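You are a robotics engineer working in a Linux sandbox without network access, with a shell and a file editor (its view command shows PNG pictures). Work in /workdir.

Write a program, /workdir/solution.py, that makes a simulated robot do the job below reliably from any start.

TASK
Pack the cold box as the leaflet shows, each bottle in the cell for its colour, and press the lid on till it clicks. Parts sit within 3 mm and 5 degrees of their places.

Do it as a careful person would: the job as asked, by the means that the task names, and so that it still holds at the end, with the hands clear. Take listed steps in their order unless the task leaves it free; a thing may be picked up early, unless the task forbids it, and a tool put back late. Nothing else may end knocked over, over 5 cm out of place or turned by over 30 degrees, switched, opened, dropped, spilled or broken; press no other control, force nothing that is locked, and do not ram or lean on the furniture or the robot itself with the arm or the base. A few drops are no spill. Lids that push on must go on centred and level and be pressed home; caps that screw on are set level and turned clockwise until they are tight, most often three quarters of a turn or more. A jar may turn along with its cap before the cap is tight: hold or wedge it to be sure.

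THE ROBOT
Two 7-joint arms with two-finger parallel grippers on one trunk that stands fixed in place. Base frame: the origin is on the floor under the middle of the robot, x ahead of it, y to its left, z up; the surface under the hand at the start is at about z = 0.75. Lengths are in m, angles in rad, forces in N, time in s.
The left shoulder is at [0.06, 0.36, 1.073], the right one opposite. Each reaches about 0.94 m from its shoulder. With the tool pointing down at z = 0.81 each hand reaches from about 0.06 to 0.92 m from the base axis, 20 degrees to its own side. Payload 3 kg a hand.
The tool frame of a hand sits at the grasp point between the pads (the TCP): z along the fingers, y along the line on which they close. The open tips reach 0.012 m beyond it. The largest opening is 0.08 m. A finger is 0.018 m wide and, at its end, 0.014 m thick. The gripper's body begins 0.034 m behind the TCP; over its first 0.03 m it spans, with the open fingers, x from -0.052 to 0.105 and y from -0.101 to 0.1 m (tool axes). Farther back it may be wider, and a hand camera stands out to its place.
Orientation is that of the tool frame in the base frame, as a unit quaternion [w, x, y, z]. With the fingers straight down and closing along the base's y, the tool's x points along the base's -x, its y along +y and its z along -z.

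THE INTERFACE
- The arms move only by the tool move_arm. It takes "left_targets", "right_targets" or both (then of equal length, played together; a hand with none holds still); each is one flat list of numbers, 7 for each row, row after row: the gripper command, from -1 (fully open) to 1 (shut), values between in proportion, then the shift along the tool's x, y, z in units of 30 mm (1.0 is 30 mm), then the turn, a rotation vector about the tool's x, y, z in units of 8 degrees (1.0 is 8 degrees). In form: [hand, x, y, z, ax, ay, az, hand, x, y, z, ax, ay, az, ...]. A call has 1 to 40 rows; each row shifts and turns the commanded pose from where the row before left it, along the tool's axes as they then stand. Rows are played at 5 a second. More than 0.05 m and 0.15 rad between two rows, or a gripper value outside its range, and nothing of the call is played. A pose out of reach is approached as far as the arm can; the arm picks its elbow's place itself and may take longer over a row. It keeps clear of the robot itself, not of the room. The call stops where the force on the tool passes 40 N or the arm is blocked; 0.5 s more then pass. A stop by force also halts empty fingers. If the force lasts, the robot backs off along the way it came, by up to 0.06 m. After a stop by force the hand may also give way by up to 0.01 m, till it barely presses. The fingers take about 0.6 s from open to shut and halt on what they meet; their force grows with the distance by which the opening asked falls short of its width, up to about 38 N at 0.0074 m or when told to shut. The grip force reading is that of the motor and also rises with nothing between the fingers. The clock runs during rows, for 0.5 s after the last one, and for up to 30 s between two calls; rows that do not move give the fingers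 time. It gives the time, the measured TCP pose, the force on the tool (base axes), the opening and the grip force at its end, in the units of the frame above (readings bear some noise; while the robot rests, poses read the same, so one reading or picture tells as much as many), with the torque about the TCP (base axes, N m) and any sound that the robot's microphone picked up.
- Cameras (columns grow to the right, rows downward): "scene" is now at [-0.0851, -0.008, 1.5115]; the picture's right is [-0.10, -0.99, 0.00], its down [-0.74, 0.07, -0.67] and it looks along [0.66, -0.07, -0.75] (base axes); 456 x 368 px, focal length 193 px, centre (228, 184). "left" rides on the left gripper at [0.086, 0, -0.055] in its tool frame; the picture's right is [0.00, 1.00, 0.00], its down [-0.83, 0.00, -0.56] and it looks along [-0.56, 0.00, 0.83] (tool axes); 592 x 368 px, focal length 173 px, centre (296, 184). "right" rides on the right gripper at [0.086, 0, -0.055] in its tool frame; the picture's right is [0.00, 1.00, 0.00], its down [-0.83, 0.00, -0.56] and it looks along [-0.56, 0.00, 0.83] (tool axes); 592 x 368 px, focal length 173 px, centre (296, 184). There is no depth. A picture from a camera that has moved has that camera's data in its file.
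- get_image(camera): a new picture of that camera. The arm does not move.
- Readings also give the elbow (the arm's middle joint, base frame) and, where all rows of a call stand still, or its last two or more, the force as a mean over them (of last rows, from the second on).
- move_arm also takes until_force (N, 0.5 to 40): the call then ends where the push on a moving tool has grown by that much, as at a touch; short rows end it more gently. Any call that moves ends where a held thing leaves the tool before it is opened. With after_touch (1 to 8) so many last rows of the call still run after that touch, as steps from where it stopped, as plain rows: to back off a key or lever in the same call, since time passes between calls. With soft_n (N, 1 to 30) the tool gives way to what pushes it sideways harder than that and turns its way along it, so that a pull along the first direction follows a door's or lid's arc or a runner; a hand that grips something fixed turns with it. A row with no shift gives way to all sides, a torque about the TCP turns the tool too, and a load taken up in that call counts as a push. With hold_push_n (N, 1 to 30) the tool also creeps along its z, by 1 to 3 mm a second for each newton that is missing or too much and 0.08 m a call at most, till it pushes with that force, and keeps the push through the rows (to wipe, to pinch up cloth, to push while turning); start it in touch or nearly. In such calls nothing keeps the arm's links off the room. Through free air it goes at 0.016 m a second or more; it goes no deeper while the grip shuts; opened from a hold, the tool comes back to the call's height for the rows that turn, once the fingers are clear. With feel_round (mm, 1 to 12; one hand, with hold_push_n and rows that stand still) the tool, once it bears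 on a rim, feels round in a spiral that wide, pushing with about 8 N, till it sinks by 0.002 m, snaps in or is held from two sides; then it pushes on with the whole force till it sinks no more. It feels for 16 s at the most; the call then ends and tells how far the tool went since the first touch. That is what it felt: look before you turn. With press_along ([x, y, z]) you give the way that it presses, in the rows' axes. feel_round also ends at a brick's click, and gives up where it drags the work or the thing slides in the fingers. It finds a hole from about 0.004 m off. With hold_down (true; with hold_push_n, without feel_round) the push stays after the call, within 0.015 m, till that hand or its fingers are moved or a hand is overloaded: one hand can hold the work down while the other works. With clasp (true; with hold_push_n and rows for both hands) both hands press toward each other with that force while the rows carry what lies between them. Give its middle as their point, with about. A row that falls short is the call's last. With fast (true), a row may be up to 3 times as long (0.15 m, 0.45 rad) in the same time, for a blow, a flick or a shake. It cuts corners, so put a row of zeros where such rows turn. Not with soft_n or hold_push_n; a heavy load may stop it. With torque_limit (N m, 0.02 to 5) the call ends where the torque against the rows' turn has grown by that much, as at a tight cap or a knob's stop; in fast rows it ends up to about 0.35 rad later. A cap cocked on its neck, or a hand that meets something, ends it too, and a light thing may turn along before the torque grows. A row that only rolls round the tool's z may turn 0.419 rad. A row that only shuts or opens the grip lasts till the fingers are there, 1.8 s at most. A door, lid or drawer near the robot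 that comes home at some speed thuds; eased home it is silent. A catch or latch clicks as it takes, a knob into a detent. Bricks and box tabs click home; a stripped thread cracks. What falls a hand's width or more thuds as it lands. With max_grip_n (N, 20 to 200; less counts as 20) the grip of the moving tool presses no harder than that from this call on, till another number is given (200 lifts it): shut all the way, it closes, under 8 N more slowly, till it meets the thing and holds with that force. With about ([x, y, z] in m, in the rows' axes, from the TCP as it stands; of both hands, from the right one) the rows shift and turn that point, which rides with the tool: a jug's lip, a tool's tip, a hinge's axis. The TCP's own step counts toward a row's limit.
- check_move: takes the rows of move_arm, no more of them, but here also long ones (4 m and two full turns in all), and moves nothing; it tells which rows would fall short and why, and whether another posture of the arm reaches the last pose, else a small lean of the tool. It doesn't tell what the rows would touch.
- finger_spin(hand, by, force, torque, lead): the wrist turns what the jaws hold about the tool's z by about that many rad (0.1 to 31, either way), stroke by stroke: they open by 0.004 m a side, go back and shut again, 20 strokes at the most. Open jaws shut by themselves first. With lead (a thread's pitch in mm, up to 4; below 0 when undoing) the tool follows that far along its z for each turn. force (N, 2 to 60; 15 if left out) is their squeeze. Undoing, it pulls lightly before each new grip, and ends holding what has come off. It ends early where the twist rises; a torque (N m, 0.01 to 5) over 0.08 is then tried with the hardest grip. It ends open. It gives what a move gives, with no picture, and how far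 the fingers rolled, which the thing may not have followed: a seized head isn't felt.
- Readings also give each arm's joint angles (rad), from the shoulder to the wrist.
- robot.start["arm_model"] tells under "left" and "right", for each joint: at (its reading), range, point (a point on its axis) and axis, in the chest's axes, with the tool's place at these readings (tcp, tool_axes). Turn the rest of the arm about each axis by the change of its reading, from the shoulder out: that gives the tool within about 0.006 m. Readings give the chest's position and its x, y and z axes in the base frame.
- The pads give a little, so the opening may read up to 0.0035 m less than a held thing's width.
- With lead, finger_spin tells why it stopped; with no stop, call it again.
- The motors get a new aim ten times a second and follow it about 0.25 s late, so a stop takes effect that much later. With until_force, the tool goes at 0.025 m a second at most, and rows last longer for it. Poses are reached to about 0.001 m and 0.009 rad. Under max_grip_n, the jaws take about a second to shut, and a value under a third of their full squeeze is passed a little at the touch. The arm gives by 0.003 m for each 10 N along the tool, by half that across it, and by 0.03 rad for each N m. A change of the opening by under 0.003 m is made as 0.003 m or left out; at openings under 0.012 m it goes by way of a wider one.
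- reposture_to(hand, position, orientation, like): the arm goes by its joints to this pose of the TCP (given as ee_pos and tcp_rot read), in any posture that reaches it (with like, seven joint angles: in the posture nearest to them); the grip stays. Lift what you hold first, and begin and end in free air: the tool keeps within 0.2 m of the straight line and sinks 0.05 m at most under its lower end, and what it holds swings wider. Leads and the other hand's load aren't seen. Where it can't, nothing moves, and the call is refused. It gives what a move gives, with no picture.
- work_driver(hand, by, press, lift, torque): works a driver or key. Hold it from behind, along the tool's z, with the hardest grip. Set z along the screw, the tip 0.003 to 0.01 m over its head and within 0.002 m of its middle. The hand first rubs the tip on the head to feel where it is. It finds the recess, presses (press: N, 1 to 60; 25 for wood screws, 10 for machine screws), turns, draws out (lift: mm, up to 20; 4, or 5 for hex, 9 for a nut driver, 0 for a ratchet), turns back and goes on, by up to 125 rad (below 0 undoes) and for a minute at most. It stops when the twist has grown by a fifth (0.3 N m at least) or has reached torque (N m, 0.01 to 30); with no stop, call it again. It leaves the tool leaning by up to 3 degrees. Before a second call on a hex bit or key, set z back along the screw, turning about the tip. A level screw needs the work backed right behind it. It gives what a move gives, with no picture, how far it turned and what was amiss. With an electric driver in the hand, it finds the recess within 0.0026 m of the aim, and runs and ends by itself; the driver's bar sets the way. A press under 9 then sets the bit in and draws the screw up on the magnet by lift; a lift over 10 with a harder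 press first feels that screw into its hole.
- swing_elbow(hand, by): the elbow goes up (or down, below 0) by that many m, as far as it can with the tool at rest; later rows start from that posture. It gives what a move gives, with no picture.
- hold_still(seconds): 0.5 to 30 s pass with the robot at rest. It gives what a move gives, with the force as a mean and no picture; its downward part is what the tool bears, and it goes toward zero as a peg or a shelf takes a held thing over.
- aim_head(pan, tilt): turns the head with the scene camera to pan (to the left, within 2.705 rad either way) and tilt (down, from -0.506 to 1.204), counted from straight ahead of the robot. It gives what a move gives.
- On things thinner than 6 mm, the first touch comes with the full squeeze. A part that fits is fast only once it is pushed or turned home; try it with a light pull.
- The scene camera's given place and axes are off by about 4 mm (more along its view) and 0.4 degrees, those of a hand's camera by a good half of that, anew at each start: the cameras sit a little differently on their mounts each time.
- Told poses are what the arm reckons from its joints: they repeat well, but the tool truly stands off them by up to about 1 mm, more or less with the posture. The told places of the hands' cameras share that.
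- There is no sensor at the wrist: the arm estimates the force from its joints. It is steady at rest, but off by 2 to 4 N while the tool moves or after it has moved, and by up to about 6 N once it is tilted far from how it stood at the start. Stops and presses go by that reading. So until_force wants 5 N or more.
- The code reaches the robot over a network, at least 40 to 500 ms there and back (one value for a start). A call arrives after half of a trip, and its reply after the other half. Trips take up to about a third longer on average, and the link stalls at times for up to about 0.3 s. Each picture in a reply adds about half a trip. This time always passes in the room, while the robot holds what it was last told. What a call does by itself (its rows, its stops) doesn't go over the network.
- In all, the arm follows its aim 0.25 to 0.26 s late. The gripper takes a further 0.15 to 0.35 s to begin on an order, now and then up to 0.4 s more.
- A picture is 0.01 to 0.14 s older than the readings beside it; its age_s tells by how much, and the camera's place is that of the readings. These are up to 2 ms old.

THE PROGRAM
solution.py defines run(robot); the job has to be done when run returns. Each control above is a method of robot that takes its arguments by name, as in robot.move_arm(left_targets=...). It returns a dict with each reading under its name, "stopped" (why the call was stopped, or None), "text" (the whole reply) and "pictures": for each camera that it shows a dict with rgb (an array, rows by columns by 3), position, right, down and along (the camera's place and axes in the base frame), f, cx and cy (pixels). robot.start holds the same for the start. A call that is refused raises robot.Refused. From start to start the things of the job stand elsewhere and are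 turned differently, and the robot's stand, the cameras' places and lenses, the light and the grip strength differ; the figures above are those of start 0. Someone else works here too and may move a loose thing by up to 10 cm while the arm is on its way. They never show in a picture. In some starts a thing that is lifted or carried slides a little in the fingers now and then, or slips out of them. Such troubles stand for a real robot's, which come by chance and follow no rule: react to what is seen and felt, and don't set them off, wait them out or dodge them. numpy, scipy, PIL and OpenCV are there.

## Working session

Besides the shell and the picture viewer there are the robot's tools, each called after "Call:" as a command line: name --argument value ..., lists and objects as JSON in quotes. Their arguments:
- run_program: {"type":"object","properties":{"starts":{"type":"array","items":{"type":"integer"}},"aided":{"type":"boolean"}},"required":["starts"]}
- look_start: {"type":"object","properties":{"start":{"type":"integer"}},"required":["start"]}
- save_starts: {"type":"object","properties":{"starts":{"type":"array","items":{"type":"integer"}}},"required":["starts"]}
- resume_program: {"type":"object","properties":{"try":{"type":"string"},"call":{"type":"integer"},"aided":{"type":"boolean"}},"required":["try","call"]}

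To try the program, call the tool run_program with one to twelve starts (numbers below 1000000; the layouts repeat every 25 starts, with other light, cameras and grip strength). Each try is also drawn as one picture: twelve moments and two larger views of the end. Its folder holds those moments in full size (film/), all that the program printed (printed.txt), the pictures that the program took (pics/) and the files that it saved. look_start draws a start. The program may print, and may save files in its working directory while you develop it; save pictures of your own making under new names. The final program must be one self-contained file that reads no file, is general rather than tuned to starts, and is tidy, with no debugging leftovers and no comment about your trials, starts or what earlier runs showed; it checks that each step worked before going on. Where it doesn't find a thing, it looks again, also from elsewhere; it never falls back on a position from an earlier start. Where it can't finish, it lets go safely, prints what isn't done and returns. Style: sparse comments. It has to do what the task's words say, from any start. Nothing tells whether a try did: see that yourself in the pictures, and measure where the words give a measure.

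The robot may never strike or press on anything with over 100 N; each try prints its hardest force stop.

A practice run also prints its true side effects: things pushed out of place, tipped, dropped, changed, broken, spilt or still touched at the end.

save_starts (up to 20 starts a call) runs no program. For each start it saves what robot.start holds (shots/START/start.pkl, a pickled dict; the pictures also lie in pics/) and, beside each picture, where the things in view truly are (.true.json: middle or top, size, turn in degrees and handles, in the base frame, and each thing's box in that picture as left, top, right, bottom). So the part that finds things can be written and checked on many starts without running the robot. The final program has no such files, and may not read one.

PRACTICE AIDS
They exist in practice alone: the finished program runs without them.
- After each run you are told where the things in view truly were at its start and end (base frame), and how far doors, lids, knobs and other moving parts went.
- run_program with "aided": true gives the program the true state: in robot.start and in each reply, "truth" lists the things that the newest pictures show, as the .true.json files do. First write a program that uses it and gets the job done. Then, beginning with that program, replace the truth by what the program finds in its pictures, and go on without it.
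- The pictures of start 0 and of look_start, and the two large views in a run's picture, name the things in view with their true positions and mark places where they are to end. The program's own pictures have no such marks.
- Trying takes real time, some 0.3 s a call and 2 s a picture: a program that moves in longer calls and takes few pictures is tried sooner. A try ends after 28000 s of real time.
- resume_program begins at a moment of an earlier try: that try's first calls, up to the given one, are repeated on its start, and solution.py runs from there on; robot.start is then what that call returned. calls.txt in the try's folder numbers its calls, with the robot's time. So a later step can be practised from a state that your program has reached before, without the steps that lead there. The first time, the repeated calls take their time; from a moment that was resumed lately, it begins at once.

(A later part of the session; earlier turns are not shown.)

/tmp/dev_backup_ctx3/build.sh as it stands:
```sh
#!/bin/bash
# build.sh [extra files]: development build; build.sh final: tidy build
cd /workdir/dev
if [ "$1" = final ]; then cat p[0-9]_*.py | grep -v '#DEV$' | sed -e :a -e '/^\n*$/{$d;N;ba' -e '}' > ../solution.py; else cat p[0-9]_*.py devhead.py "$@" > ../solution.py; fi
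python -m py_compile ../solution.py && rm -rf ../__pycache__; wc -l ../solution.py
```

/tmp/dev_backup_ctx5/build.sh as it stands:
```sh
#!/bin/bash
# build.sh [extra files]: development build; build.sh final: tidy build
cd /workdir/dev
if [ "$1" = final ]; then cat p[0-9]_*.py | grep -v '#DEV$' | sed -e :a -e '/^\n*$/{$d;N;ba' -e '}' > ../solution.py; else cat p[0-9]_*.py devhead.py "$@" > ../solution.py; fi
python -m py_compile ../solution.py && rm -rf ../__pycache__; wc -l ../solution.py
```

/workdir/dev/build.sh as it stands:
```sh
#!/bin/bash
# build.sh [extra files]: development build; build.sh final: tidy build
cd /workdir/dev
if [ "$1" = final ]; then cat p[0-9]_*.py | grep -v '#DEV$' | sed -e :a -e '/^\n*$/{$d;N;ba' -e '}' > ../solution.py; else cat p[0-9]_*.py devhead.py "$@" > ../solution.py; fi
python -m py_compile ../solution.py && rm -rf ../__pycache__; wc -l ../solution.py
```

```bash
cd /workdir/dev; cat p8_job.py
```

```text
# ---------------------------------------------------------------- the job

STEPS = ([('long divider', flat(0, 0, FLOOR))]
         + [('short divider', flat(side * SLOT_X, 0, FLOOR, np.pi / 2)) for side in (-1, 1)]
         + [('ice pack', flat(side * POCKET_X, 0, FLOOR, np.pi / 2)) for side in (-1, 1)]
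         + [('logger', flat(*HOLE, FLOOR))])
LAST_STEP = ('lid', flat(0, 0, SHOULDER))
TRIES = 10


class Packer(Handler):
    """Takes the leaflet's steps in turn, and tries again where one goes wrong."""

    def __init__(self, robot):
        super().__init__(robot)
        self.to_do = [*STEPS, ('bottles', None), LAST_STEP]

    def easiest(self, things, targets, grips=None):
        plan = None
        for thing in things if targets else []:
            plan = plan_carry(thing, targets, self.arms, self.things, plan.cost if plan else np.inf, grips) or plan
        return plan

    def stopover(self, things, target, grips=None):
        """A plan that brings one of the things to a free place from which it can go on to the target."""
        plans = []
        for thing in things:
            stops, others = [], self.others(thing)
            for T in self.free_places(thing):
                crowded = any(np.linalg.norm(untwist(inv(S) @ T) * (1, 1, 1, 0, 0, 0.15)) < 0.07 for S, _ in stops)
                if not crowded and len(stops) < (10 if thing.kind == 'bottle' else 40):
                    there = Thing(thing.kind, T)
                    onward = plan_carry(there, [(target, 0)], self.arms, others + [there])
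                    detour = np.linalg.norm(T[:3, 3] - thing.at[:3, 3])
                    stops.append((T, onward.cost + 2 * detour if onward else np.inf))
            plans.append(self.easiest([thing], [stop for stop in stops if stop[1] < np.inf], grips))
        return min(filter(None, plans), key=lambda p: p.cost, default=None)

    def bring_within_reach(self, name, target):
        """Rearranges things until there is a good grip that takes such a part to the target; returns that plan."""
        for _ in range(6):
            things = self.loose(name)
            things = [t for t in things if support(self.board, t.middle()) == FLOOR] or things
            if not things:
                raise Trouble(f'the {name} is not in sight')
            plan = self.easiest(things, [(target, 0)])
            in_holder = plan and name in HOLDER_SIZE and tilt_of(plan.thing.at) < 0.2
            if plan and (plan.cost < 2.5 or plan.thing.restood or in_holder):
                break
            move = self.stopover([t for t in things if not t.restood or not plan], target)
            if plan and not (move and move.cost < plan.cost + 1.5):
                break
            if move is None and name == 'lid':
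                self.draw_nearer(things[0])
                continue
            if move is None and name == 'ice pack':
                scoops = (plan_scoop(pack, self.free_places(pack), self.arms, self.things) for pack in things)
                move = next(filter(None, scoops), None)
            if move is None and 'bottle' in name:
                move = self.stopover(things, target, BY_THE_BODY)
            move = move or self.clear_neighbour(things)
            if move is None:
                break
            self.restand(move)
        if plan is None:
            raise Trouble(f'no grip on the {name}')
        return plan

    def restand(self, plan):
        if isinstance(plan, Scoop):
            dev_scoop(plan, self)  #DEV
            self.scoop(plan)
        else:
            dev_plan('STAGE', plan, self)  #DEV
            self.pick(plan)
        self.travel(plan.arm, raised(plan.target, 0.04) @ inv(plan.arm.hold))
        self.gauge(plan)
        self.set_down(plan.arm, plan.target)
        plan.thing.restood = True

    def clear_neighbour(self, things):
        """A plan that takes a bottle away from beside one of the things."""
        def distance(bottle):
            return min(np.linalg.norm(bottle.middle() - thing.middle()) for thing in things)

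        for bottle in sorted((b for b in self.loose('bottle') if b not in things and distance(b) < 0.13), key=distance):
            places = [T for T in self.free_places(bottle) if distance(Thing('bottle', T)) > 0.13]
            plan = self.easiest([bottle], [(T, 0) for T in places[:24:3]])
            if plan:
                return plan
        return None

    def draw_nearer(self, lid):
        """Slides a lid that lies out of reach toward the robot, with the fingertips on its top."""
        arm = min(self.arms, key=lambda a: np.linalg.norm(lid.middle() - a.shoulder))
        self.get_ready(arm)
        arm.width = 0
        self.refit(lid, self.side_view(arm, lid, 0.7))
        spots = carry(lid.at, np.insert(patch(-0.09, 0.09, -0.04, 0.04), 2, LID_BODY, axis=1))
        touches = [pose(spot, tool_axes(arm.bearing(spot), lean)) @ pose((-0.009, 0, -0.012))
                   for spot in spots for lean in (0.3, 0.45, 0.6)]
        options = []
        for T, awkward in zip(touches, arm.solve(touches)[1]):
            if (awkward < np.inf and clearance([raised(T, 0.008)], hand_points(0), self.things) > 0.007
                    and clearance([T], PALM, self.things) > 0.008):
                options += [(cost + 0.01 * awkward, T, slide) for cost, slide in self.slides(lid, arm, T[:3, 3])]
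        if not options:
            raise Trouble('the lid is out of reach')
        _, touch, slide = min(options, key=lambda o: o[0])
        dev('DRAW', carry(inv(lid.at), touch[:3, 3]) * 1e3, np.degrees(np.arccos(-touch[2, 2])), slide @ self.board.at[:3, :3] * 1e3)  #DEV
        self.travel(arm, raised(touch, 0.025))
        arm.play(descent(arm.aim, 0.032, 0.002), until_force=6)
        dev('touch', (arm.at[:3, 3] - touch[:3, 3]) * 1e3, arm.force)  #DEV
        arm.play([arm.aim] * 5 + arm.between(arm.aim, shifted(arm.aim, slide), 0.003), hold_push_n=9,
                 press_along=[float(v) for v in -arm.aim[2, :3]])
        dev('drawn', (arm.at[:3, 3] - touch[:3, 3]) * 1e3, arm.force); self.snap(arm)  #DEV
        arm.aim = arm.at
        arm.move(raised(arm.aim, 0.05))
        self.seek_lid()

    def slides(self, lid, arm, spot):
        """The shifts that a finger at this spot can give the lid without tipping it, each with its cost."""
        around, lever = self.others(lid, self.board), spot - lid.at[:3, 3]
        rim = carry(lid.at, lid.shape.hull[lid.shape.hull[:, 2] == 0])
        for aside in np.radians(np.arange(-75, 76, 15)):
            way = turn([0, 0, arm.bearing(spot) + aside]) @ (-1, 0, 0)
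            bearing = (spot + 0.04 * way) * (1, 1, 0) + (0, 0, lid.at[2, 3] + 0.01)
            for length in (0.02, 0.04, 0.06) if gap(bearing[None], [lid]) < 0 else ():
                slide = length * way
                leaves_board = support(self.board, np.array([bearing, lid.at[:3, 3] + 0.04 * way]) + slide).any()
                if leaves_board or gap(rim + slide, around) < 0.012:
                    break
                yield np.linalg.norm(lid.at[:3, 3] + slide - arm.shoulder) + 0.4 * abs(np.cross(lever, way)[2]), slide

    def pack(self, name, cell):
        plan = self.bring_within_reach(name, self.box.at @ cell)
        cell = inv(self.box.at) @ plan.target
        dev_plan('PLAN', plan, self)  #DEV
        if name == 'lid':
            self.get_ready(plan.arm)
            self.refit_box(self.side_view(plan.arm, self.box, 0.7))
        self.pick(plan)
        self.insert(plan, cell)
        for force in (CLICK_FORCE if name == 'lid' else 8, None):
            proud, seen_at = self.inspect(plan)
            if proud < (0.002 if 'divider' in name or name == 'lid' else 0.006):
                plan.thing.packed = True
                return
            if not force or proud > 0.02:
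                break
            self.push_down(plan, force)
        plan.thing.at = seen_at
        raise Trouble(f'the {name} stands {1000 * proud:.0f} mm too high')

    def recover(self, name):
        """Frees the hands, and looks anew for what may lie elsewhere by now."""
        x, y, _ = carry(inv(self.board.at), min(self.arms, key=lambda arm: arm.parked).at[:3, 3])
        for arm in self.arms:
            if arm.load:
                self.free_hand(arm)
        names = [step for step, _ in self.to_do]
        if name in TINTS or 'bottle' in name:
            x, y = np.clip((x, y), (-0.2, -0.15), (0.45, 0.1))
            views = self.look_round([(x, y, 0.28, heading, 0.45) for heading in (0.7, 1.57, 2.5)] + BOTTLE_SIGHTS)
            for kind in TINTS:
                self.seek_fallen(kind, names.count(kind), views)
            self.seek_bottles([step.split()[0] for step in names if 'bottle' in step], views)
        elif name == 'lid' and not any(lid.at[2, 3] > TABLE + RIB for lid in self.loose('lid')):
            self.seek_lid()

    def work(self):
        cells = self.survey()
        bottles = [(f'{colour} bottle', flat(column * CELL_X, row * CELL_Y, FLOOR)) for column, row, colour in cells]
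        self.to_do = [*STEPS, *bottles, LAST_STEP]
        failures = 0
        while self.to_do:
            name, cell = self.to_do[0]
            try:
                if failures:
                    self.recover(name)
                self.pack(name, cell)
                self.to_do, failures = self.to_do[1:], 0
            except Trouble as trouble:
                dev('TROUBLE', trouble)  #DEV
                failures += 1
                if failures == TRIES:
                    raise
                print(f'Trying again: {trouble}.')

    def withdraw(self, arm):
        """Leaves the hand empty and clear of everything."""
        try:
            if arm.load:
                self.free_hand(arm)
            if not arm.parked:
                self.park(arm)
        except (Trouble, self.robot.Refused):
            if arm.load and arm.feel(descent(arm.aim, 0.3, 0.005)):
                self.let_go(arm, arm.at @ arm.hold)
            arm.move(raised(arm.aim, 0.05), until_force=10)


def run(robot):
    packer = Packer(robot)
    robot.bench = packer  #DEV
    try:
        packer.work()
        print('The box is packed and shut.')
        dev('DONE')  #DEV
    except (Trouble, robot.Refused) as trouble:
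        print(f'Stopped: {trouble}. Not done: {", ".join(name for name, _ in packer.to_do)}.')
        dev('FAILED', trouble)  #DEV
    for arm in sorted(packer.arms, key=lambda arm: arm.load is None):
        packer.withdraw(arm)
```

```bash
cd /workdir/dev; ./build.sh; cat p7_hand.py
```

```text
2309 ../solution.py
# ---------------------------------------------------------------- handling

class Fitting:
    """How a part goes in: the heights over its place where it gets tight, how far to sway it there
    (along, across and round), the height under which it can't fall over any more, and its angle at the rim."""

    def __init__(self, spots, sway, guided, askew=0):
        self.spots, self.sway, self.guided, self.askew = spots, np.array(sway), guided, askew


FITTINGS = {'long divider': Fitting((0.044, 0.0385), (0.0013, 0.0012, 0.02), 0.037),
            'short divider': Fitting((0.068, 0.055, 0.028), (0.0013, 0.0007, 0), 0.023, askew=0.36),
            'ice pack': Fitting((0.067, 0.043), (0.0012, 0.0012, 0), 0.02),
            'logger': Fitting((0.044,), (0.0012, 0.0012, 0), 0.02),
            'bottle': Fitting((0.066,), (0.0012, 0.0012, 0), 0.015),
            'lid': Fitting((0.018, 0.010), (0.002, 0.002, 0), 0.0065)}
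CLICK_FORCE = 35
OVER_CAPS = 0.058  # the height over its seat at which the lid clears the packed bottles


def descent(T, depth, step):
    return [raised(T, -d) for d in np.linspace(0, depth, int(np.ceil(depth / step)) + 1)[1:]]


def threading(start, end, spots, sway, gently=0.008):
    """Legs of offsets (x, y, z, yaw) that lead a part down to its place, swaying it at the tight spots."""
    def straight(high, low, step):
        return [(0, 0, h, 0) for h in np.linspace(high, low, int(np.ceil(max(0, high - low) / step)) + 1)[1:]]

    legs = []
    for spot in (s for s in spots if start > s > end):
        depths = np.linspace(-0.0008, 0.005, 31)
        sizes = np.interp(depths, (0, 0.0012, 0.004, 0.005), (0, 1, 1, 0))[:, None]
        waves = sizes * sway * np.sin(2 * np.pi * np.arange(len(depths))[:, None] / (13, 7.5, 10))
        legs += [straight(start, spot + 0.001, 0.003), list(np.insert(waves, 2, spot - depths, axis=1))]
        start = spot - depths[-1]
    slow = min(start, end + gently)
    return legs + [straight(start, slow, 0.004) + straight(slow, end, 0.0016)]


def slewing(start, rim, angle):
    """Offsets that lead a card past the rim at an angle, where it has room to spare, and straighten it inside."""
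    heights = np.interp(range(1, 21), (3, 8, 20), (start, rim - 0.004, rim - 0.0085))
    yaws = np.interp(range(1, 21), (0, 3, 8, 20), (0, angle, angle, 0))
    return [(0, 0, height, yaw) for height, yaw in zip(heights, yaws)]


def clearly_better(fit, than):
    return fit.merit > than.merit + 0.08 * than.count + 3


def is_squashed(arm):
    """The foam lid gives in the fingers, and can't be measured till it has its shape again."""
    return arm.load.kind == 'lid' and arm.opening < arm.grips.width - 0.002


class Handler(Bench):
    """Picks things up, carries them and puts them down."""

    def side_view(self, arm, thing, slant):
        headings = yaw_of(thing.at) + np.array([0.5, -0.5]) * np.pi
        heading = headings[np.cos(headings - arm.bearing(thing.middle())).argmax()]
        return self.look(arm, thing.middle(), 0.17 if 'divider' in thing.kind else 0.22, heading, slant)

    def refit(self, thing, views):
        """Measures a resting thing anew; it has to be about where it was thought to be."""
        others = self.others(thing)
        if thing.kind == 'bottle':
            fit, far = (fit_bottle(thing.at, self.board, views, others, spread) for spread in (0.002, 0.008))
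        else:
            spread = ((0.003, 0.003, 0.001, 0.01, 0.01, 0.02) if thing.kind == 'lid'
                      else (0.002, 0.0015, 0.0007, 0.02, 0.01, 0.012))
            fit, far = (Fit(thing.shape, thing.at, k * np.array(spread), views, others) for k in (1, 4))
        dev('refit', thing.name, np.array(fit.matches) * 100, fit.count, fit.moved * 1e3, fit.merit, far.merit, shows_colour(views[-1], thing, fit.at, others))  #DEV
        fit = far if clearly_better(far, fit) else fit
        if fit.matches[-1] < 0.55 or shows_colour(views[-1], thing, fit.at, others) < 0.4:
            raise Trouble(f'the {thing.name} is not where it was')
        thing.at = fit.at

    def pick(self, plan):
        arm, thing, grips = plan.arm, plan.thing, plan.grips
        self.get_ready(arm)
        if arm.is_contorted():
            self.park(arm)
        arm.width = grips.width + 2 * grips.gape
        loaded = np.vstack([hand_points(grips.width), carry(inv(plan.style), thing.shape.hull)])
        take, put = plan.grasp(), plan.target @ plan.style
        if not find_route(arm, raised(take, 0.05), raised(put, 0.085), loaded, self.others(thing)):
            arm.shunned += [take, put]
            raise Trouble(f'no free way for the {thing.name}')
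        views = [] if isinstance(thing.shape, Round) else self.side_view(arm, thing, 0.7)
        for _ in range(2):
            before = plan.grasp()
            self.travel(arm, raised(before, HOVER))
            self.refit(thing, views + [self.snap(arm)])
            plan.face(before)
            grasp = plan.grasp()
            if np.linalg.norm(grasp[:3, 3] - before[:3, 3]) < 0.01:
                break
        grasp = roomiest(grasp, hand_points(arm.width), self.things)
        if clearance([grasp], hand_points(arm.width), self.things) < -0.001:
            arm.shunned.append(grasp)
            raise Trouble(f'no room for the fingers at the {thing.name}')
        arm.move(raised(grasp, HOVER - 0.008))
        arm.feel(descent(arm.aim, HOVER - 0.008, 0.005), 2)
        if arm.reply['stopped'] or arm.short_of(grasp, 0.002): dev('DESC', untwist(inv(grasp) @ arm.at) * 1e3, arm.force, arm.reply['stopped']); self.snap(arm)  #DEV
        if arm.short_of(grasp, 0.005):
            arm.shunned.append(grasp)
            arm.move(raised(arm.at, HOVER))
            raise Trouble(f'the fingers did not get down to the {thing.name}')
        thing.at = thing.at @ plan.spin
        arm.jaws(0)
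        local = inv(thing.at) @ arm.at
        arm.hold = plan.hold = inv(pose(local[:3, 3] * (1, 0, 1), tool_axes(0, np.arctan2(local[0, 2], -local[2, 2]))))
        dev('shut', arm.opening * 1e3, arm.reply[arm.side + '_finger_force'], local[:3, 3] * 1e3)  #DEV
        arm.load, arm.grips, arm.origin = thing, grips, thing.at
        if not grips.holds(arm.opening):
            raise Trouble(f'the fingers missed the {thing.name}')
        stopped = arm.play([raised(arm.aim, h) for h in (0.005, 0.015, 0.03, 0.05)])
        if stopped or not grips.holds(arm.opening):
            raise Trouble(f'the {thing.name} did not come up')

    def scoop(self, plan):
        """Takes up a fallen ice pack."""
        arm, pack = plan.arm, plan.thing
        self.get_ready(arm)
        arm.width = plan.width
        views = self.side_view(arm, pack, 0.7)
        self.travel(arm, plan.approach()[0])
        self.refit(pack, views + [self.snap(arm)])
        way = plan.approach()
        arm.move(way[0])
        arm.feel(way, 2)
        dev('under', untwist(inv(way[-1]) @ arm.at) * 1e3, arm.force); self.snap(arm); dev_pack(self)  #DEV
        if arm.short_of(way[-1], 0.004):
            arm.shunned.append(way[-1])
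            arm.move(way[0])
            raise Trouble('the fingers did not get round the edge of the ice pack')
        arm.jaws(0)
        dev('shut', arm.opening * 1e3, arm.force); self.snap(arm); dev_pack(self)  #DEV
        arm.load, arm.grips, arm.origin = pack, plan.grips, plan.target
        arm.hold = plan.hold = inv(plan.style)
        stopped = arm.move(raised(arm.aim, 0.03 + 0.06 * plan.attack), step=0.004)
        dev('up', arm.opening * 1e3, arm.force); self.snap(arm); dev_pack(self)  #DEV
        if stopped or not plan.grips.holds(arm.opening):
            raise Trouble('the ice pack did not come up')

    def gauge(self, plan):
        """Measures how the load sits in the fingers. Returns the view."""
        arm, thing, grips = plan.arm, plan.thing, plan.grips
        if not grips.holds(arm.opening):
            raise Trouble(f'the {thing.name} has left the fingers')
        view = self.snap(arm)
        if is_squashed(arm):
            return view
        fit, far = (Fit(thing.shape, view.tool @ plan.hold, (shift, 0.0007, shift, 0.005, pitch, 0.005),
                        [view], self.others(thing), jitter=0, pivot=inv(plan.hold)[:3, 3])
                    for shift, pitch in (grips.settling, (0.004, 0.08) if any(grips.settling) else (0, 0)))
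        dev('gauge', fit.match, fit.count, fit.moved * 1e3, fit.merit, 'far', far.merit, far.moved * 1e3, arm.opening * 1e3)  #DEV
        if clearly_better(far, fit) and far.match > 0.5:
            fit, plan.hold = far, inv(view.tool) @ far.at
        arm.hold = inv(view.tool) @ fit.at if fit.match > 0.5 else plan.hold
        thing.at = view.tool @ arm.hold
        return view

    def refit_box(self, views):
        """Measures the box as this posture of the arm sees it."""
        spread = (0.0015, 0.0015, 0.001, 0.003, 0.003, 0.005)
        fit = Fit(self.box.shape, self.board.at, spread, views, self.others(self.box), jitter=0)
        if fit.match > 0.5 and fit.count > 80:
            self.box.at = fit.at

    def let_go(self, arm, at, room=LET_GO):
        thing = arm.load
        arm.jaws(max(0.012, arm.grips.width + 2 * room))
        arm.load, thing.at = None, at
        arm.play([raised(arm.aim, h) for h in (0.006, 0.015, 0.03, HOVER)])

    def free_places(self, thing):
        """Places on the board where the thing may be stood, the near and roomy ones first."""
        yaws = [0] if thing.kind == 'bottle' else np.arange(12) * np.pi / 12
        around = self.others(thing, self.board)
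        if thing.kind in HOLDER_SIZE:
            holders = [self.place_of(x, y, 0, yaw) for kind, x, y, yaw in HOLDERS if kind == thing.kind]
            return [T for T in holders if gap(carry(T, thing.shape.hull), around) > 0.002]
        places, corners = [], thing.shape.hull.max(0) * [(1, 1, 0), (1, -1, 0), (-1, 1, 0), (-1, -1, 0)]
        for (x, y), yaw in itertools.product(patch(-0.35, 0.35, -0.16, 0.05, 0.035), yaws):
            T = self.place_of(x, y, 0, yaw)
            points = carry(T, thing.shape.hull)
            foot = points[points[:, 2] < T[2, 3] + 0.001]
            room = min(gap(points, around), 4 * gap(foot + 0.012 * UP, [self.board]) - 0.005)
            if room > 0.012 and np.sum(support(self.board, carry(T, corners)) == 0) > 1:
                places.append((np.linalg.norm(T[:3, 3] - thing.at[:3, 3]) - 20 * min(room, 0.035), T))
        return [T for _, T in sorted(places, key=lambda p: p[0])]

    def resting_place(self, arm):
        """Where the load can be put by: a bottle on a free place, anything else where it came from."""
        if arm.load.kind == 'bottle':
            others, points = self.others(arm.load), hand_points(WIDE)
            for spot in self.free_places(arm.load)[:20]:
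                places = spot @ np.array(arm.grips.spins)
                costs = arm.effort(places @ inv(arm.hold))
                for k in np.argsort(costs)[:np.isfinite(costs).sum()]:
                    tool = places[k] @ inv(arm.hold)
                    if clearance([tool], points, others) > 0.004 and self.route(arm, raised(tool, 0.03)):
                        return places[k]
        return arm.origin

    def set_down(self, arm, place):
        """Lowers the load onto a place or into a holder till it touches, and lets go."""
        kind, tool = arm.load.kind, place @ inv(arm.hold)
        spots = HOLDER_SIZE[kind][2:] if kind in HOLDER_SIZE else ()
        self.travel(arm, raised(tool, 0.03))
        for attempt, sway in enumerate((0.0012, -0.0024, 0.004) if spots else (0, 0)):
            for leg in threading(0.03, -0.008, spots, np.array([sway, sway, 0]), gently=0.016):
                if arm.feel([shifted(tool, step[:3]) for step in leg], (5 if 'divider' in kind else 2) * attempt):
                    break
            height = arm.at[2, 3] - tool[2, 3]
            dev('set', height * 1e3, arm.force)  #DEV
            if height < (0.02 if kind == 'lid' else 0.009):
                return self.let_go(arm, place, 0.006)
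            arm.move(raised(tool, max(0.03, height + 0.01)))
        raise Trouble(f'something is in the way of the {arm.load.name}')

    def free_hand(self, arm):
        """After a mishap: puts the load back where it came from, or opens the empty fingers."""
        arm.rest()
        if arm.grips.holds(arm.opening):
            self.snap(arm); dev_tru(self, arm.load, inv(self.box.at) @ arm.at @ arm.hold)  #DEV
            self.set_down(arm, self.resting_place(arm))
        else:
            arm.move(raised(arm.aim, 0.02), until_force=10)
            self.let_go(arm, arm.origin, arm.grips.gape)

    def insert(self, plan, cell):
        """Puts the load into its cell, given in the box frame."""
        arm, thing, fitting = plan.arm, plan.thing, FITTINGS[plan.thing.kind]
        is_lid, aside = thing.kind == 'lid', 0.0
        if 'divider' in thing.kind:  # one that had hung by an end is aimed away from that end
            aside = np.clip(0.01 * (inv(self.box.at @ cell) @ arm.origin)[0, 2], -0.001, 0.001)

        def tool(x, y, height, yaw=0.0):
            return self.box.at @ cell @ flat(x + aside, y, height, yaw) @ inv(arm.hold)

        def measure():
            view = self.gauge(plan)
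            if not is_lid:
                self.refit_box([view])

        def offset():
            return inv(self.box.at @ cell) @ arm.at @ arm.hold

        top, end = fitting.spots[0] + 0.006, plan.drop or -0.002
        spots = () if thing.kind == 'bottle' else fitting.spots
        self.travel(arm, tool(0, 0, OVER_CAPS if is_lid else top + 0.008))
        for height in np.arange(OVER_CAPS, top, -0.004)[1:]:
            if is_squashed(arm):
                arm.move(tool(0, 0, height))
        measure()
        for attempt, wider in enumerate((1, -1.3, 1.8, -2.4, 3, -1)):
            arm.move(tool(0, 0, top))
            measure()
            dev_tru(self, thing, cell)  #DEV
            arm.move(tool(0, 0, top))
            sway = (np.sign(wider) if is_lid else wider) * fitting.sway
            legs = threading(top, end, spots, sway)
            if fitting.askew and top > fitting.spots[0]:
                angle = min((fitting.askew, -fitting.askew), key=lambda yaw: arm.solve([tool(0, 0, top, yaw)])[1][0])
                entry = slewing(top, fitting.spots[0], angle)
                legs = [entry, *threading(entry[-1][2], end, spots, sway)]
            for leg in legs:
                if arm.feel([tool(*step) for step in leg], attempt // 2):
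                    break
            if not plan.grips.holds(arm.opening):
                break
            height = offset()[2, 3]
            dev('down', offset()[:3, 3] * 1e3, arm.force, arm.reply['stopped'] is not None)  #DEV
            if is_lid:
                self.gauge(plan)
                slope = offset()[2, 0]
                dev('slope', slope * 1e3, offset()[:3, 3] * 1e3); dev_tru(self, thing, cell)  #DEV
                if height < fitting.guided and abs(slope) < 0.012 and self.press_home(arm):
                    break
                aside += 0.002 * np.clip(slope / 0.012, -1, 1)
            elif height < (fitting.guided if attempt > 1 or 'divider' in thing.kind else plan.drop + 0.004):
                break
            else:
                self.snap(arm); dev_tru(self, thing, cell)  #DEV
                spots = (height + 0.001, *(s for s in fitting.spots if s < height - 0.005))
                top = height + 0.006
        else:
            arm.move(tool(0, 0, OVER_CAPS if is_lid else fitting.spots[0] + 0.02))
            raise Trouble(f'the {thing.name} does not go in')
        self.let_go(arm, self.box.at @ cell)

    def press_home(self, arm):
        """Presses down firmly, and tells whether it clicked."""
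        arm.heard = ''
        arm.play(descent(arm.aim, 0.03, 0.001), until_force=CLICK_FORCE)
        dev('press', arm.force, arm.heard)  #DEV
        return 'snap' in arm.heard or 'click' in arm.heard

    def inspect(self, plan):
        """How far the highest end of a part that was put in stands over its place."""
        arm, thing = plan.arm, plan.thing
        views = [self.snap(arm)]
        if 'divider' in thing.kind or thing.kind == 'lid':
            views += self.side_view(arm, thing, 0.5 if 'divider' in thing.kind else 1.0)
        fit = Fit(thing.shape, thing.at, (0.001, 0.001, 0.008, 0.02, 0.04, 0.01), views, self.others(thing))
        if 'divider' in thing.kind and fit.match < 0.8:
            hung = [thing.at @ pose((0, 0, 0.022), turn([0, slope, 0])) for slope in (0, 0.28, -0.28)]
            other = best_fit(thing.shape, hung, (0.003, 0.002, 0.004, 0.04, 0.03, 0.015), views, self.others(thing))
            dev('hung', other.match, other.merit, fit.merit)  #DEV
            fit = other if clearly_better(other, fit) and other.match > fit.match else fit
        dev('check', thing.name, fit.match, fit.count, fit.moved * 1e3, fit.doubt * 1e3, shows_colour(views[0], thing, fit.at, self.others(thing))); dev_tru(self, thing, inv(self.box.at) @ thing.at)  #DEV
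        if fit.match < 0.4:
            raise Trouble(f'the {thing.name} is not seen in its place')
        ends = np.array([(s * thing.shape.hull[:, 0].max(), 0, 0) for s in (1, -1)])
        doubt = np.hypot(fit.doubt[2], ends[0, 0] * fit.doubt[4])
        return carry(inv(thing.at) @ fit.at, ends)[:, 2].max() - 2 * doubt, fit.at

    def push_down(self, plan, force):
        """Presses on a part in its place with shut fingertips."""
        arm, thing = plan.arm, plan.thing
        tips = pose((plan.style[0, 3], 0.006, thing.shape.height + 0.012), plan.style[:3, :3])
        arm.width = 0
        self.travel(arm, raised(thing.at @ tips, 0.04))
        arm.play(descent(arm.aim, 0.044 + 0.0004 * force, 0.0015), until_force=force)
        arm.move(raised(arm.at, 0.04))
```

View /workdir/v/a.png

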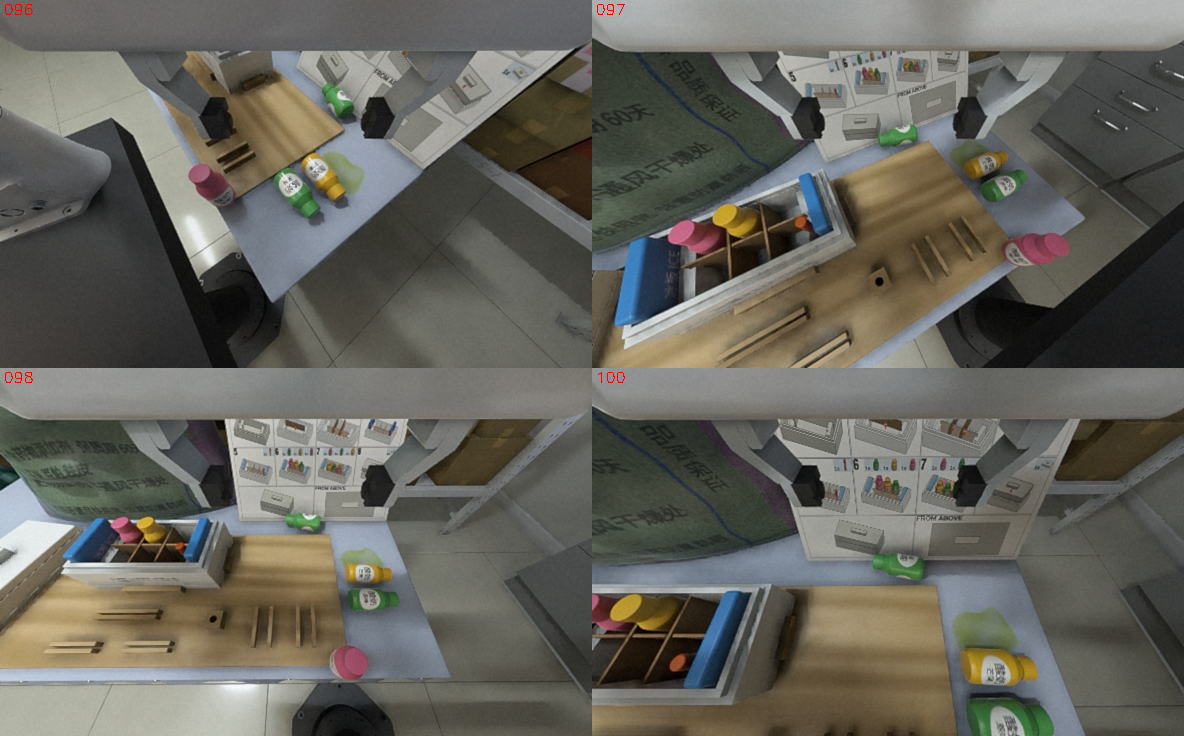

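Call:
run_program --starts '[125,126,127,128,129,130,131,132,133,134]'

```text
start 125: the program ran to its end; ended at 804 s after 322 calls; force stops 0; side effects: none; picture: runs/056_start125/film.png
truly, at the start (base frame, m): long divider middle [0.672, 0.148, 0.787], turned -135.0 degrees; short divider middle [0.679, 0.233, 0.787], turned -135.0 degrees; short divider middle [0.587, 0.142, 0.787], turned -135.0 degrees; ice pack middle [0.469, -0.023, 0.802], turned -135.0 degrees; ice pack middle [0.412, -0.08, 0.802], turned -135.0 degrees; pink yoghurt bottle middle [0.531, -0.285, 0.805], turned 46.0 degrees; yellow yoghurt bottle middle [0.392, -0.272, 0.771], turned -47.0 degrees; green yoghurt bottle middle [0.621, -0.109, 0.805], turned -3.0 degrees; yellow yoghurt bottle middle [0.62, -0.269, 0.796], turned -132.0 degrees; green yoghurt bottle middle [0.417, -0.336, 0.796], turned 30.0 degrees; pink yoghurt bottle middle [0.518, -0.129, 0.805], turned -135.0 degrees; temperature logger middle [0.54, 0.033, 0.803], turned -135.0 degrees; cold box lid middle [0.953, 0.33, 0.795], turned 4.0 degrees; cold box leaflet middle [0.659, -0.373, 0.883], turned -135.0 degrees; cold box middle [0.739, 0.039, 0.801], turned -135.0 degrees; packing board middle [0.695, 0.083, 0.767], turned -135.0 degrees
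truly, at the end (base frame, m): cold box lid middle [0.739, 0.039, 0.869], turned 45.0 degrees; cold box leaflet middle [0.659, -0.373, 0.883], turned -135.0 degrees
The box is packed and shut.

start 126: the program ran to its end; ended at 535 s after 277 calls; force stops 0; side effects: none; picture: runs/056_start126/film.png
truly, at the start (base frame, m): long divider middle [0.421, 0.48, 0.787], turned -90.0 degrees; short divider middle [0.365, 0.545, 0.787], turned -90.0 degrees; short divider middle [0.365, 0.415, 0.787], turned -90.0 degrees; ice pack middle [0.398, 0.215, 0.802], turned -90.0 degrees; ice pack middle [0.398, 0.135, 0.802], turned -90.0 degrees; pink yoghurt bottle middle [0.603, 0.009, 0.796], turned -171.0 degrees; yellow yoghurt bottle middle [0.569, 0.172, 0.805], turned 2.0 degrees; green yoghurt bottle middle [0.493, 0.198, 0.805], turned -84.0 degrees; yellow yoghurt bottle middle [0.586, 0.25, 0.805], turned -90.0 degrees; green yoghurt bottle middle [0.586, 0.1, 0.805], turned -90.0 degrees; pink yoghurt bottle middle [0.419, 0.062, 0.805], turned 99.0 degrees; temperature logger middle [0.408, 0.305, 0.803], turned -90.0 degrees; cold box lid middle [0.468, 0.782, 0.795], turned 94.0 degrees; cold box middle [0.545, 0.45, 0.801], turned -90.0 degrees; packing board middle [0.483, 0.45, 0.767], turned -90.0 degrees; cold box leaflet middle [0.78, 0.102, 0.883], turned -90.0 degrees
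truly, at the end (base frame, m): cold box lid middle [0.546, 0.449, 0.869], turned 90.0 degrees; cold box middle [0.546, 0.449, 0.801], turned -90.0 degrees; packing board middle [0.483, 0.45, 0.767], turned -90.0 degrees
The box is packed and shut.

start 127: the program ran to its end; ended at 582 s after 303 calls; force stops 1, the hardest at 44 N; side effects: none; picture: runs/056_start127/film.png
truly, at the start (base frame, m): long divider middle [0.743, 0.148, 0.787], turned -135.0 degrees; short divider middle [0.749, 0.233, 0.787], turned -135.0 degrees; short divider middle [0.658, 0.142, 0.787], turned -135.0 degrees; ice pack middle [0.54, -0.023, 0.802], turned -135.0 degrees; ice pack middle [0.483, -0.08, 0.802], turned -135.0 degrees; pink yoghurt bottle middle [0.667, -0.201, 0.805], turned 78.0 degrees; yellow yoghurt bottle middle [0.586, -0.136, 0.805], turned -133.0 degrees; green yoghurt bottle middle [0.408, -0.087, 0.805], turned 170.0 degrees; yellow yoghurt bottle middle [0.734, -0.148, 0.805], turned 36.0 degrees; green yoghurt bottle middle [0.599, -0.274, 0.805], turned -135.0 degrees; pink yoghurt bottle middle [0.624, -0.059, 0.805], turned 39.0 degrees; temperature logger middle [0.61, 0.033, 0.803], turned -135.0 degrees; cold box lid middle [0.964, 0.318, 0.795], turned -95.0 degrees; packing board middle [0.766, 0.083, 0.767], turned -135.0 degrees; cold box leaflet middle [0.736, -0.375, 0.883], turned -135.0 degrees; cold box middle [0.81, 0.039, 0.801], turned -135.0 degrees
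truly, at the end (base frame, m): cold box lid middle [0.811, 0.039, 0.869], turned -134.0 degrees
The box is packed and shut.

start 128: the program ran to its end; ended at 641 s after 301 calls; force stops 1, the hardest at 42 N; side effects: none; picture: runs/056_start128/film.png
truly, at the start (base frame, m): long divider middle [0.672, 0.148, 0.787], turned -135.0 degrees; short divider middle [0.679, 0.233, 0.787], turned -135.0 degrees; short divider middle [0.587, 0.142, 0.787], turned -135.0 degrees; ice pack middle [0.469, -0.023, 0.802], turned -135.0 degrees; ice pack middle [0.412, -0.08, 0.802], turned -135.0 degrees; pink yoghurt bottle middle [0.638, -0.247, 0.795], turned -43.0 degrees; yellow yoghurt bottle middle [0.408, -0.177, 0.805], turned -59.0 degrees; green yoghurt bottle middle [0.571, -0.076, 0.805], turned -135.0 degrees; yellow yoghurt bottle middle [0.636, -0.142, 0.805], turned -9.0 degrees; green yoghurt bottle middle [0.432, -0.332, 0.796], turned 59.0 degrees; pink yoghurt bottle middle [0.348, -0.116, 0.805], turned -117.0 degrees; temperature logger middle [0.54, 0.033, 0.803], turned -135.0 degrees; cold box lid middle [0.937, 0.337, 0.795], turned 32.0 degrees; cold box leaflet middle [0.659, -0.373, 0.883], turned -135.0 degrees; packing board middle [0.695, 0.083, 0.767], turned -135.0 degrees; cold box middle [0.739, 0.039, 0.801], turned -135.0 degrees
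truly, at the end (base frame, m): cold box lid middle [0.74, 0.039, 0.869], turned 45.0 degrees; cold box leaflet middle [0.659, -0.373, 0.883], turned -135.0 degrees
The box is packed and shut.

start 129: the program ran to its end; ended at 788 s after 326 calls; force stops 0; side effects: none; picture: runs/056_start129/film.png
truly, at the start (base frame, m): long divider middle [0.371, 0.53, 0.787], turned -90.0 degrees; short divider middle [0.315, 0.595, 0.787], turned -90.0 degrees; short divider middle [0.315, 0.465, 0.787], turned -90.0 degrees; ice pack middle [0.348, 0.265, 0.802], turned -90.0 degrees; ice pack middle [0.348, 0.185, 0.802], turned -90.0 degrees; pink yoghurt bottle middle [0.569, 0.236, 0.805], turned 55.0 degrees; yellow yoghurt bottle middle [0.455, 0.043, 0.771], turned 178.0 degrees; green yoghurt bottle middle [0.397, 0.047, 0.771], turned 2.0 degrees; yellow yoghurt bottle middle [0.536, 0.3, 0.805], turned -90.0 degrees; green yoghurt bottle middle [0.544, 0.042, 0.771], turned -1.0 degrees; pink yoghurt bottle middle [0.289, 0.125, 0.805], turned 95.0 degrees; temperature logger middle [0.358, 0.355, 0.803], turned -90.0 degrees; cold box lid middle [0.447, 0.816, 0.795], turned 171.0 degrees; cold box middle [0.495, 0.5, 0.801], turned -90.0 degrees; packing board middle [0.433, 0.5, 0.767], turned -90.0 degrees; woven sack middle [0.791, 0.605, 1.122]
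truly, at the end (base frame, m): cold box lid middle [0.495, 0.501, 0.869], turned -90.0 degrees; cold box middle [0.495, 0.501, 0.801], turned -90.0 degrees; packing board middle [0.433, 0.5, 0.767], turned -90.0 degrees; woven sack middle [0.792, 0.605, 1.122]
The box is packed and shut.

start 130: the program ran to its end; ended at 673 s after 336 calls; force stops 0; side effects: none; picture: runs/056_start130/film.png
truly, at the start (base frame, m): long divider middle [0.672, 0.219, 0.787], turned -135.0 degrees; short divider middle [0.679, 0.304, 0.787], turned -135.0 degrees; short divider middle [0.587, 0.212, 0.787], turned -135.0 degrees; ice pack middle [0.469, 0.047, 0.802], turned -135.0 degrees; ice pack middle [0.412, -0.009, 0.802], turned -135.0 degrees; pink yoghurt bottle middle [0.573, -0.114, 0.805], turned -135.0 degrees; yellow yoghurt bottle middle [0.449, -0.148, 0.805], turned -171.0 degrees; green yoghurt bottle middle [0.491, 0.151, 0.805], turned 46.0 degrees; yellow yoghurt bottle middle [0.668, -0.153, 0.796], turned -128.0 degrees; green yoghurt bottle middle [0.495, -0.243, 0.796], turned -128.0 degrees; pink yoghurt bottle middle [0.518, -0.059, 0.805], turned -135.0 degrees; temperature logger middle [0.539, 0.104, 0.803], turned -135.0 degrees; cold box lid middle [0.96, 0.338, 0.795], turned -123.0 degrees; cold box leaflet middle [0.659, -0.303, 0.883], turned -135.0 degrees; cold box middle [0.739, 0.11, 0.801], turned -135.0 degrees; packing board middle [0.695, 0.154, 0.767], turned -135.0 degrees
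truly, at the end (base frame, m): cold box lid middle [0.739, 0.111, 0.869], turned 45.0 degrees
Trying again: the pink bottle did not come up.
The box is packed and shut.

start 131: the program ran to its end; ended at 688 s after 328 calls; force stops 0; side effects: none; picture: runs/056_start131/film.png
truly, at the start (base frame, m): long divider middle [0.708, 0.042, 0.787], turned -135.0 degrees; short divider middle [0.714, 0.127, 0.787], turned -135.0 degrees; short divider middle [0.622, 0.035, 0.787], turned -135.0 degrees; ice pack middle [0.504, -0.129, 0.802], turned -135.0 degrees; ice pack middle [0.448, -0.186, 0.802], turned -135.0 degrees; pink yoghurt bottle middle [0.609, -0.291, 0.805], turned -135.0 degrees; yellow yoghurt bottle middle [0.457, -0.286, 0.805], turned 127.0 degrees; green yoghurt bottle middle [0.614, -0.16, 0.805], turned 169.0 degrees; yellow yoghurt bottle middle [0.662, -0.238, 0.805], turned -135.0 degrees; green yoghurt bottle middle [0.707, -0.337, 0.793], turned -133.0 degrees; pink yoghurt bottle middle [0.559, -0.244, 0.805], turned -17.0 degrees; temperature logger middle [0.575, -0.073, 0.803], turned -135.0 degrees; cold box lid middle [0.921, 0.168, 0.795], turned -45.0 degrees; cold box leaflet middle [0.702, -0.494, 0.883], turned -135.0 degrees; packing board middle [0.73, -0.023, 0.767], turned -135.0 degrees; cold box middle [0.774, -0.067, 0.801], turned -135.0 degrees
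truly, at the end (base frame, m): cold box lid middle [0.775, -0.067, 0.869], turned -134.0 degrees; cold box leaflet middle [0.702, -0.494, 0.883], turned -135.0 degrees
Trying again: the lid is not where it was.
The box is packed and shut.

start 132: the program ran to its end; ended at 1188 s after 561 calls; force stops 0; side effects: cold bottle5 on the floor; picture: runs/056_start132/film.png
truly, at the start (base frame, m): long divider middle [0.672, 0.077, 0.787], turned -135.0 degrees; short divider middle [0.679, 0.163, 0.787], turned -135.0 degrees; short divider middle [0.587, 0.071, 0.787], turned -135.0 degrees; ice pack middle [0.469, -0.094, 0.802], turned -135.0 degrees; ice pack middle [0.412, -0.151, 0.802], turned -135.0 degrees; pink yoghurt bottle middle [0.612, -0.278, 0.805], turned 122.0 degrees; yellow yoghurt bottle middle [0.587, -0.014, 0.805], turned 33.0 degrees; green yoghurt bottle middle [0.568, -0.122, 0.805], turned -29.0 degrees; yellow yoghurt bottle middle [0.46, -0.436, 0.796], turned -153.0 degrees; green yoghurt bottle middle [0.546, -0.317, 0.805], turned -102.0 degrees; pink yoghurt bottle middle [0.482, -0.012, 0.805], turned 46.0 degrees; temperature logger middle [0.54, -0.037, 0.803], turned -135.0 degrees; cold box lid middle [0.931, 0.252, 0.795], turned -20.0 degrees; cold box leaflet middle [0.67, -0.46, 0.883], turned -136.0 degrees; packing board middle [0.695, 0.012, 0.767], turned -135.0 degrees; cold box middle [0.739, -0.032, 0.801], turned -135.0 degrees
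truly, at the end (base frame, m): long divider middle [0.739, -0.032, 0.803], turned -135.0 degrees; short divider middle [0.721, -0.05, 0.803], turned 135.0 degrees; short divider middle [0.756, -0.015, 0.803], turned 135.0 degrees; ice pack middle [0.663, -0.108, 0.818], turned 45.0 degrees; ice pack middle [0.815, 0.043, 0.818], turned -135.0 degrees; pink yoghurt bottle middle [0.795, -0.015, 0.821], turned 46.0 degrees; yellow yoghurt bottle middle [0.758, -0.052, 0.821], turned 33.0 degrees; green yoghurt bottle middle [0.722, -0.088, 0.821], turned -29.0 degrees; yellow yoghurt bottle middle [0.755, 0.023, 0.821], turned 12.0 degrees; green yoghurt bottle middle [0.722, -0.014, 0.821], turned -102.0 degrees; temperature logger middle [0.66, -0.074, 0.819], turned -125.0 degrees; cold box lid middle [0.931, 0.252, 0.795], turned -20.0 degrees; cold box leaflet middle [0.67, -0.46, 0.883], turned -136.0 degrees
Trying again: the ice pack did not come up.
Trying again: the pink bottle is not in sight.
Trying again: the pink bottle is not in sight.
Trying again: the pink bottle is not in sight.
Trying again: the pink bottle is not in sight.
Trying again: the pink bottle is not in sight.
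Trying again: the pink bottle is not in sight.
Trying again: the pink bottle is not in sight.
Trying again: the pink bottle is not in sight.
Trying again: the pink bottle is not in sight.
Stopped: the pink bottle is not in sight. Not done: pink bottle, lid.

start 133: the program ran to its end; ended at 728 s after 354 calls; force stops 0; side effects: none; picture: runs/056_start133/film.png
truly, at the start (base frame, m): long divider middle [0.672, 0.148, 0.787], turned -135.0 degrees; short divider middle [0.679, 0.233, 0.787], turned -135.0 degrees; short divider middle [0.587, 0.142, 0.787], turned -135.0 degrees; ice pack middle [0.469, -0.023, 0.802], turned -135.0 degrees; ice pack middle [0.412, -0.08, 0.802], turned -135.0 degrees; pink yoghurt bottle middle [0.524, -0.261, 0.805], turned 16.0 degrees; yellow yoghurt bottle middle [0.369, -0.252, 0.771], turned -46.0 degrees; green yoghurt bottle middle [0.495, -0.123, 0.805], turned 65.0 degrees; yellow yoghurt bottle middle [0.686, -0.197, 0.794], turned -31.0 degrees; green yoghurt bottle middle [0.46, -0.306, 0.796], turned -145.0 degrees; pink yoghurt bottle middle [0.552, -0.19, 0.805], turned 151.0 degrees; temperature logger middle [0.54, 0.033, 0.803], turned -135.0 degrees; cold box lid middle [0.904, 0.325, 0.795], turned 5.0 degrees; cold box leaflet middle [0.659, -0.374, 0.883], turned -135.0 degrees; packing board middle [0.695, 0.083, 0.767], turned -135.0 degrees; cold box middle [0.739, 0.039, 0.801], turned -135.0 degrees
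truly, at the end (base frame, m): cold box lid middle [0.739, 0.038, 0.869], turned 45.0 degrees; cold box leaflet middle [0.659, -0.374, 0.883], turned -135.0 degrees
Trying again: the left hand did not get through (stopped in row 14 (left hand): the held thing left the tool; the commanded pose is now the measured one).
The box is packed and shut.

start 134: the program ran to its end; ended at 669 s after 321 calls; force stops 0; side effects: none; picture: runs/056_start134/film.png
truly, at the start (base frame, m): long divider middle [0.672, 0.148, 0.787], turned -135.0 degrees; short divider middle [0.679, 0.233, 0.787], turned -135.0 degrees; short divider middle [0.587, 0.142, 0.787], turned -135.0 degrees; ice pack middle [0.469, -0.023, 0.802], turned -135.0 degrees; ice pack middle [0.412, -0.08, 0.802], turned -135.0 degrees; pink yoghurt bottle middle [0.573, -0.184, 0.805], turned -135.0 degrees; yellow yoghurt bottle middle [0.357, -0.24, 0.771], turned -46.0 degrees; green yoghurt bottle middle [0.359, -0.126, 0.805], turned 82.0 degrees; yellow yoghurt bottle middle [0.627, -0.131, 0.805], turned -135.0 degrees; green yoghurt bottle middle [0.481, -0.305, 0.796], turned -81.0 degrees; pink yoghurt bottle middle [0.535, -0.102, 0.805], turned -34.0 degrees; temperature logger middle [0.54, 0.033, 0.803], turned -135.0 degrees; cold box lid middle [0.892, 0.325, 0.795], turned -160.0 degrees; cold box leaflet middle [0.659, -0.373, 0.883], turned -135.0 degrees; packing board middle [0.695, 0.083, 0.767], turned -135.0 degrees; cold box middle [0.739, 0.039, 0.801], turned -135.0 degrees
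truly, at the end (base frame, m): cold box lid middle [0.74, 0.039, 0.869], turned -135.0 degrees; cold box leaflet middle [0.659, -0.373, 0.883], turned -135.0 degrees
Trying again: the ice pack did not come up.
The box is packed and shut.
```

```bash
cd /workdir/runs/056_start132; ls | head -20; grep -n "PLAN\|TROUBLE\|STAGE" log.txt | head -40; cat /workdir/dev/lg.sh /workdir/dev/mv.py
```

```text
calls.txt
film
film.png
joints.txt
log.txt
off.txt
pics
printed.txt
solution.py
v000.pkl
v001.pkl
v002.pkl
v003.pkl
v004.pkl
v005.pkl
v006.pkl
v007.pkl
v008.pkl
v009.pkl
v010.pkl
18: 52.9 #28 v12 PLAN long divider right [0.0 0.0 52.0] lean 0 skew 180 drop 0.028 cost 0.339 from [-30.0 -124.0 -0.0] tilt 0.0457 to [-1.6 0.8 15.8]
25:107.3 #51 v18 PLAN short divider right [0.0 0.0 55.0] lean 0 skew 180 drop 0.019 cost 0.356 from [35.0 -180.0 -0.0] tilt 0.0457 to [-24.5 -0.3 16.2]
32:162.5 #75 v24 PLAN short divider left [0.0 0.0 52.0] lean 0 skew 180 drop 0.019 cost 0.342 from [-95.0 -180.0 -0.0] tilt 0.0457 to [24.6 -0.1 16.3]
39:224.6 #100 v30 PLAN ice pack left [0.0 0.0 79.5] lean 10 skew 0 drop 0.006 cost 0.866 from [315.0 -147.0 0.0] tilt 0.0457 to [-108.3 -0.2 16.0]
46:275.5 #121 v35 PLAN ice pack left [0.0 0.0 79.5] lean 0 skew 0 drop 0.006 cost 0.471 from [235.0 -147.0 -0.0] tilt 0.0457 to [106.1 -0.2 16.3]
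50:292.1 #129 v37 TROUBLE the ice pack did not come up
172:417.4 #181 v56 PLAN ice pack left [0.0 0.0 79.5] lean 0 skew 0 drop 0.006 cost 0.471 from [235.0 -147.0 -0.0] tilt 0.0457 to [106.1 -0.2 16.3]
180:476.0 #204 v62 PLAN logger right [3.0 0.0 85.0] lean 0 skew 165 drop 0 cost 0.403 from [145.0 -137.0 0.0] tilt 0.0457 to [84.2 -26.0 15.6]
192:525.5 #226 v66 PLAN pink bottle right [0.0 0.0 86.5] lean 12 skew -150 drop 0 cost 0.226 from [263.9 85.0 -0.2] tilt 0.211 to [-50.1 26.6 16.4]
199:555.8 #241 v70 PLAN yellow bottle right [0.0 0.0 86.5] lean 0 skew 165 drop 0 cost 0.000417 from [94.8 -119.4 -0.2] tilt 0.43 to [0.7 26.0 15.4]
206:582.4 #256 v74 PLAN green bottle right [0.0 0.0 86.5] lean 0 skew 165 drop 0 cost 0.000687 from [184.5 -56.5 -0.1] tilt 0.119 to [51.9 26.6 15.9]
213:609.4 #271 v78 PLAN yellow bottle right [0.0 0.0 86.5] lean -12 skew 120 drop 0 cost 0.247 from [483.8 90.4 -9.0] tilt 0.687 to [-50.5 -25.1 16.4]
220:642.4 #286 v82 PLAN green bottle right [0.0 0.0 86.5] lean 0 skew 135 drop 0 cost 0.0211 from [337.9 66.2 -0.0] tilt 0.276 to [1.0 -25.1 16.3]
227:672.4 #301 v86 TROUBLE the pink bottle is not in sight
236:727.4 #332 v99 TROUBLE the pink bottle is not in sight
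240:782.7 #360 v112 TROUBLE the pink bottle is not in sight
244:838.5 #388 v125 TROUBLE the pink bottle is not in sight
248:895.4 #416 v138 TROUBLE the pink bottle is not in sight
252:952.3 #444 v151 TROUBLE the pink bottle is not in sight
256:1008.1 #472 v164 TROUBLE the pink bottle is not in sight
260:1064.6 #500 v177 TROUBLE the pink bottle is not in sight
269:1126.5 #532 v190 TROUBLE the pink bottle is not in sight
273:1181.7 #560 v203 TROUBLE the pink bottle is not in sight
#!/bin/bash
# lg.sh RUN PATTERN [FROM]
for d in /workdir/runs/$1; do echo "== $(basename $d)"; sed -n "/${3:-PLAN}/,\$p" $d/log.txt | grep -E "$2" | cut -c1-${W:-150}; done
import sys,pickle,cv2,numpy as np,glob
run,s,cols=sys.argv[1],float(sys.argv[2]),int(sys.argv[3])
d=glob.glob('/workdir/runs/'+run)[0]
fs=[d+'/v%03d.pkl'%int(k) for k in sys.argv[4:]] or sorted(glob.glob(d+'/v*.pkl'))
ims=[]
for f in fs:
    i=np.ascontiguousarray(pickle.load(open(f,'rb'))['picture']['rgb'][::-1,::-1,::-1]); i=cv2.resize(i,None,fx=s,fy=s,interpolation=cv2.INTER_CUBIC if s>1 else cv2.INTER_AREA)
    cv2.putText(i,f[-7:-4],(3,14),0,.5,(0,0,255),1); ims.append(i)
while len(ims)%cols: ims.append(ims[0]*0)
cv2.imwrite('/workdir/v/a.png',np.vstack([np.hstack(ims[i:i+cols]) for i in range(0,len(ims),cols)]))
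```

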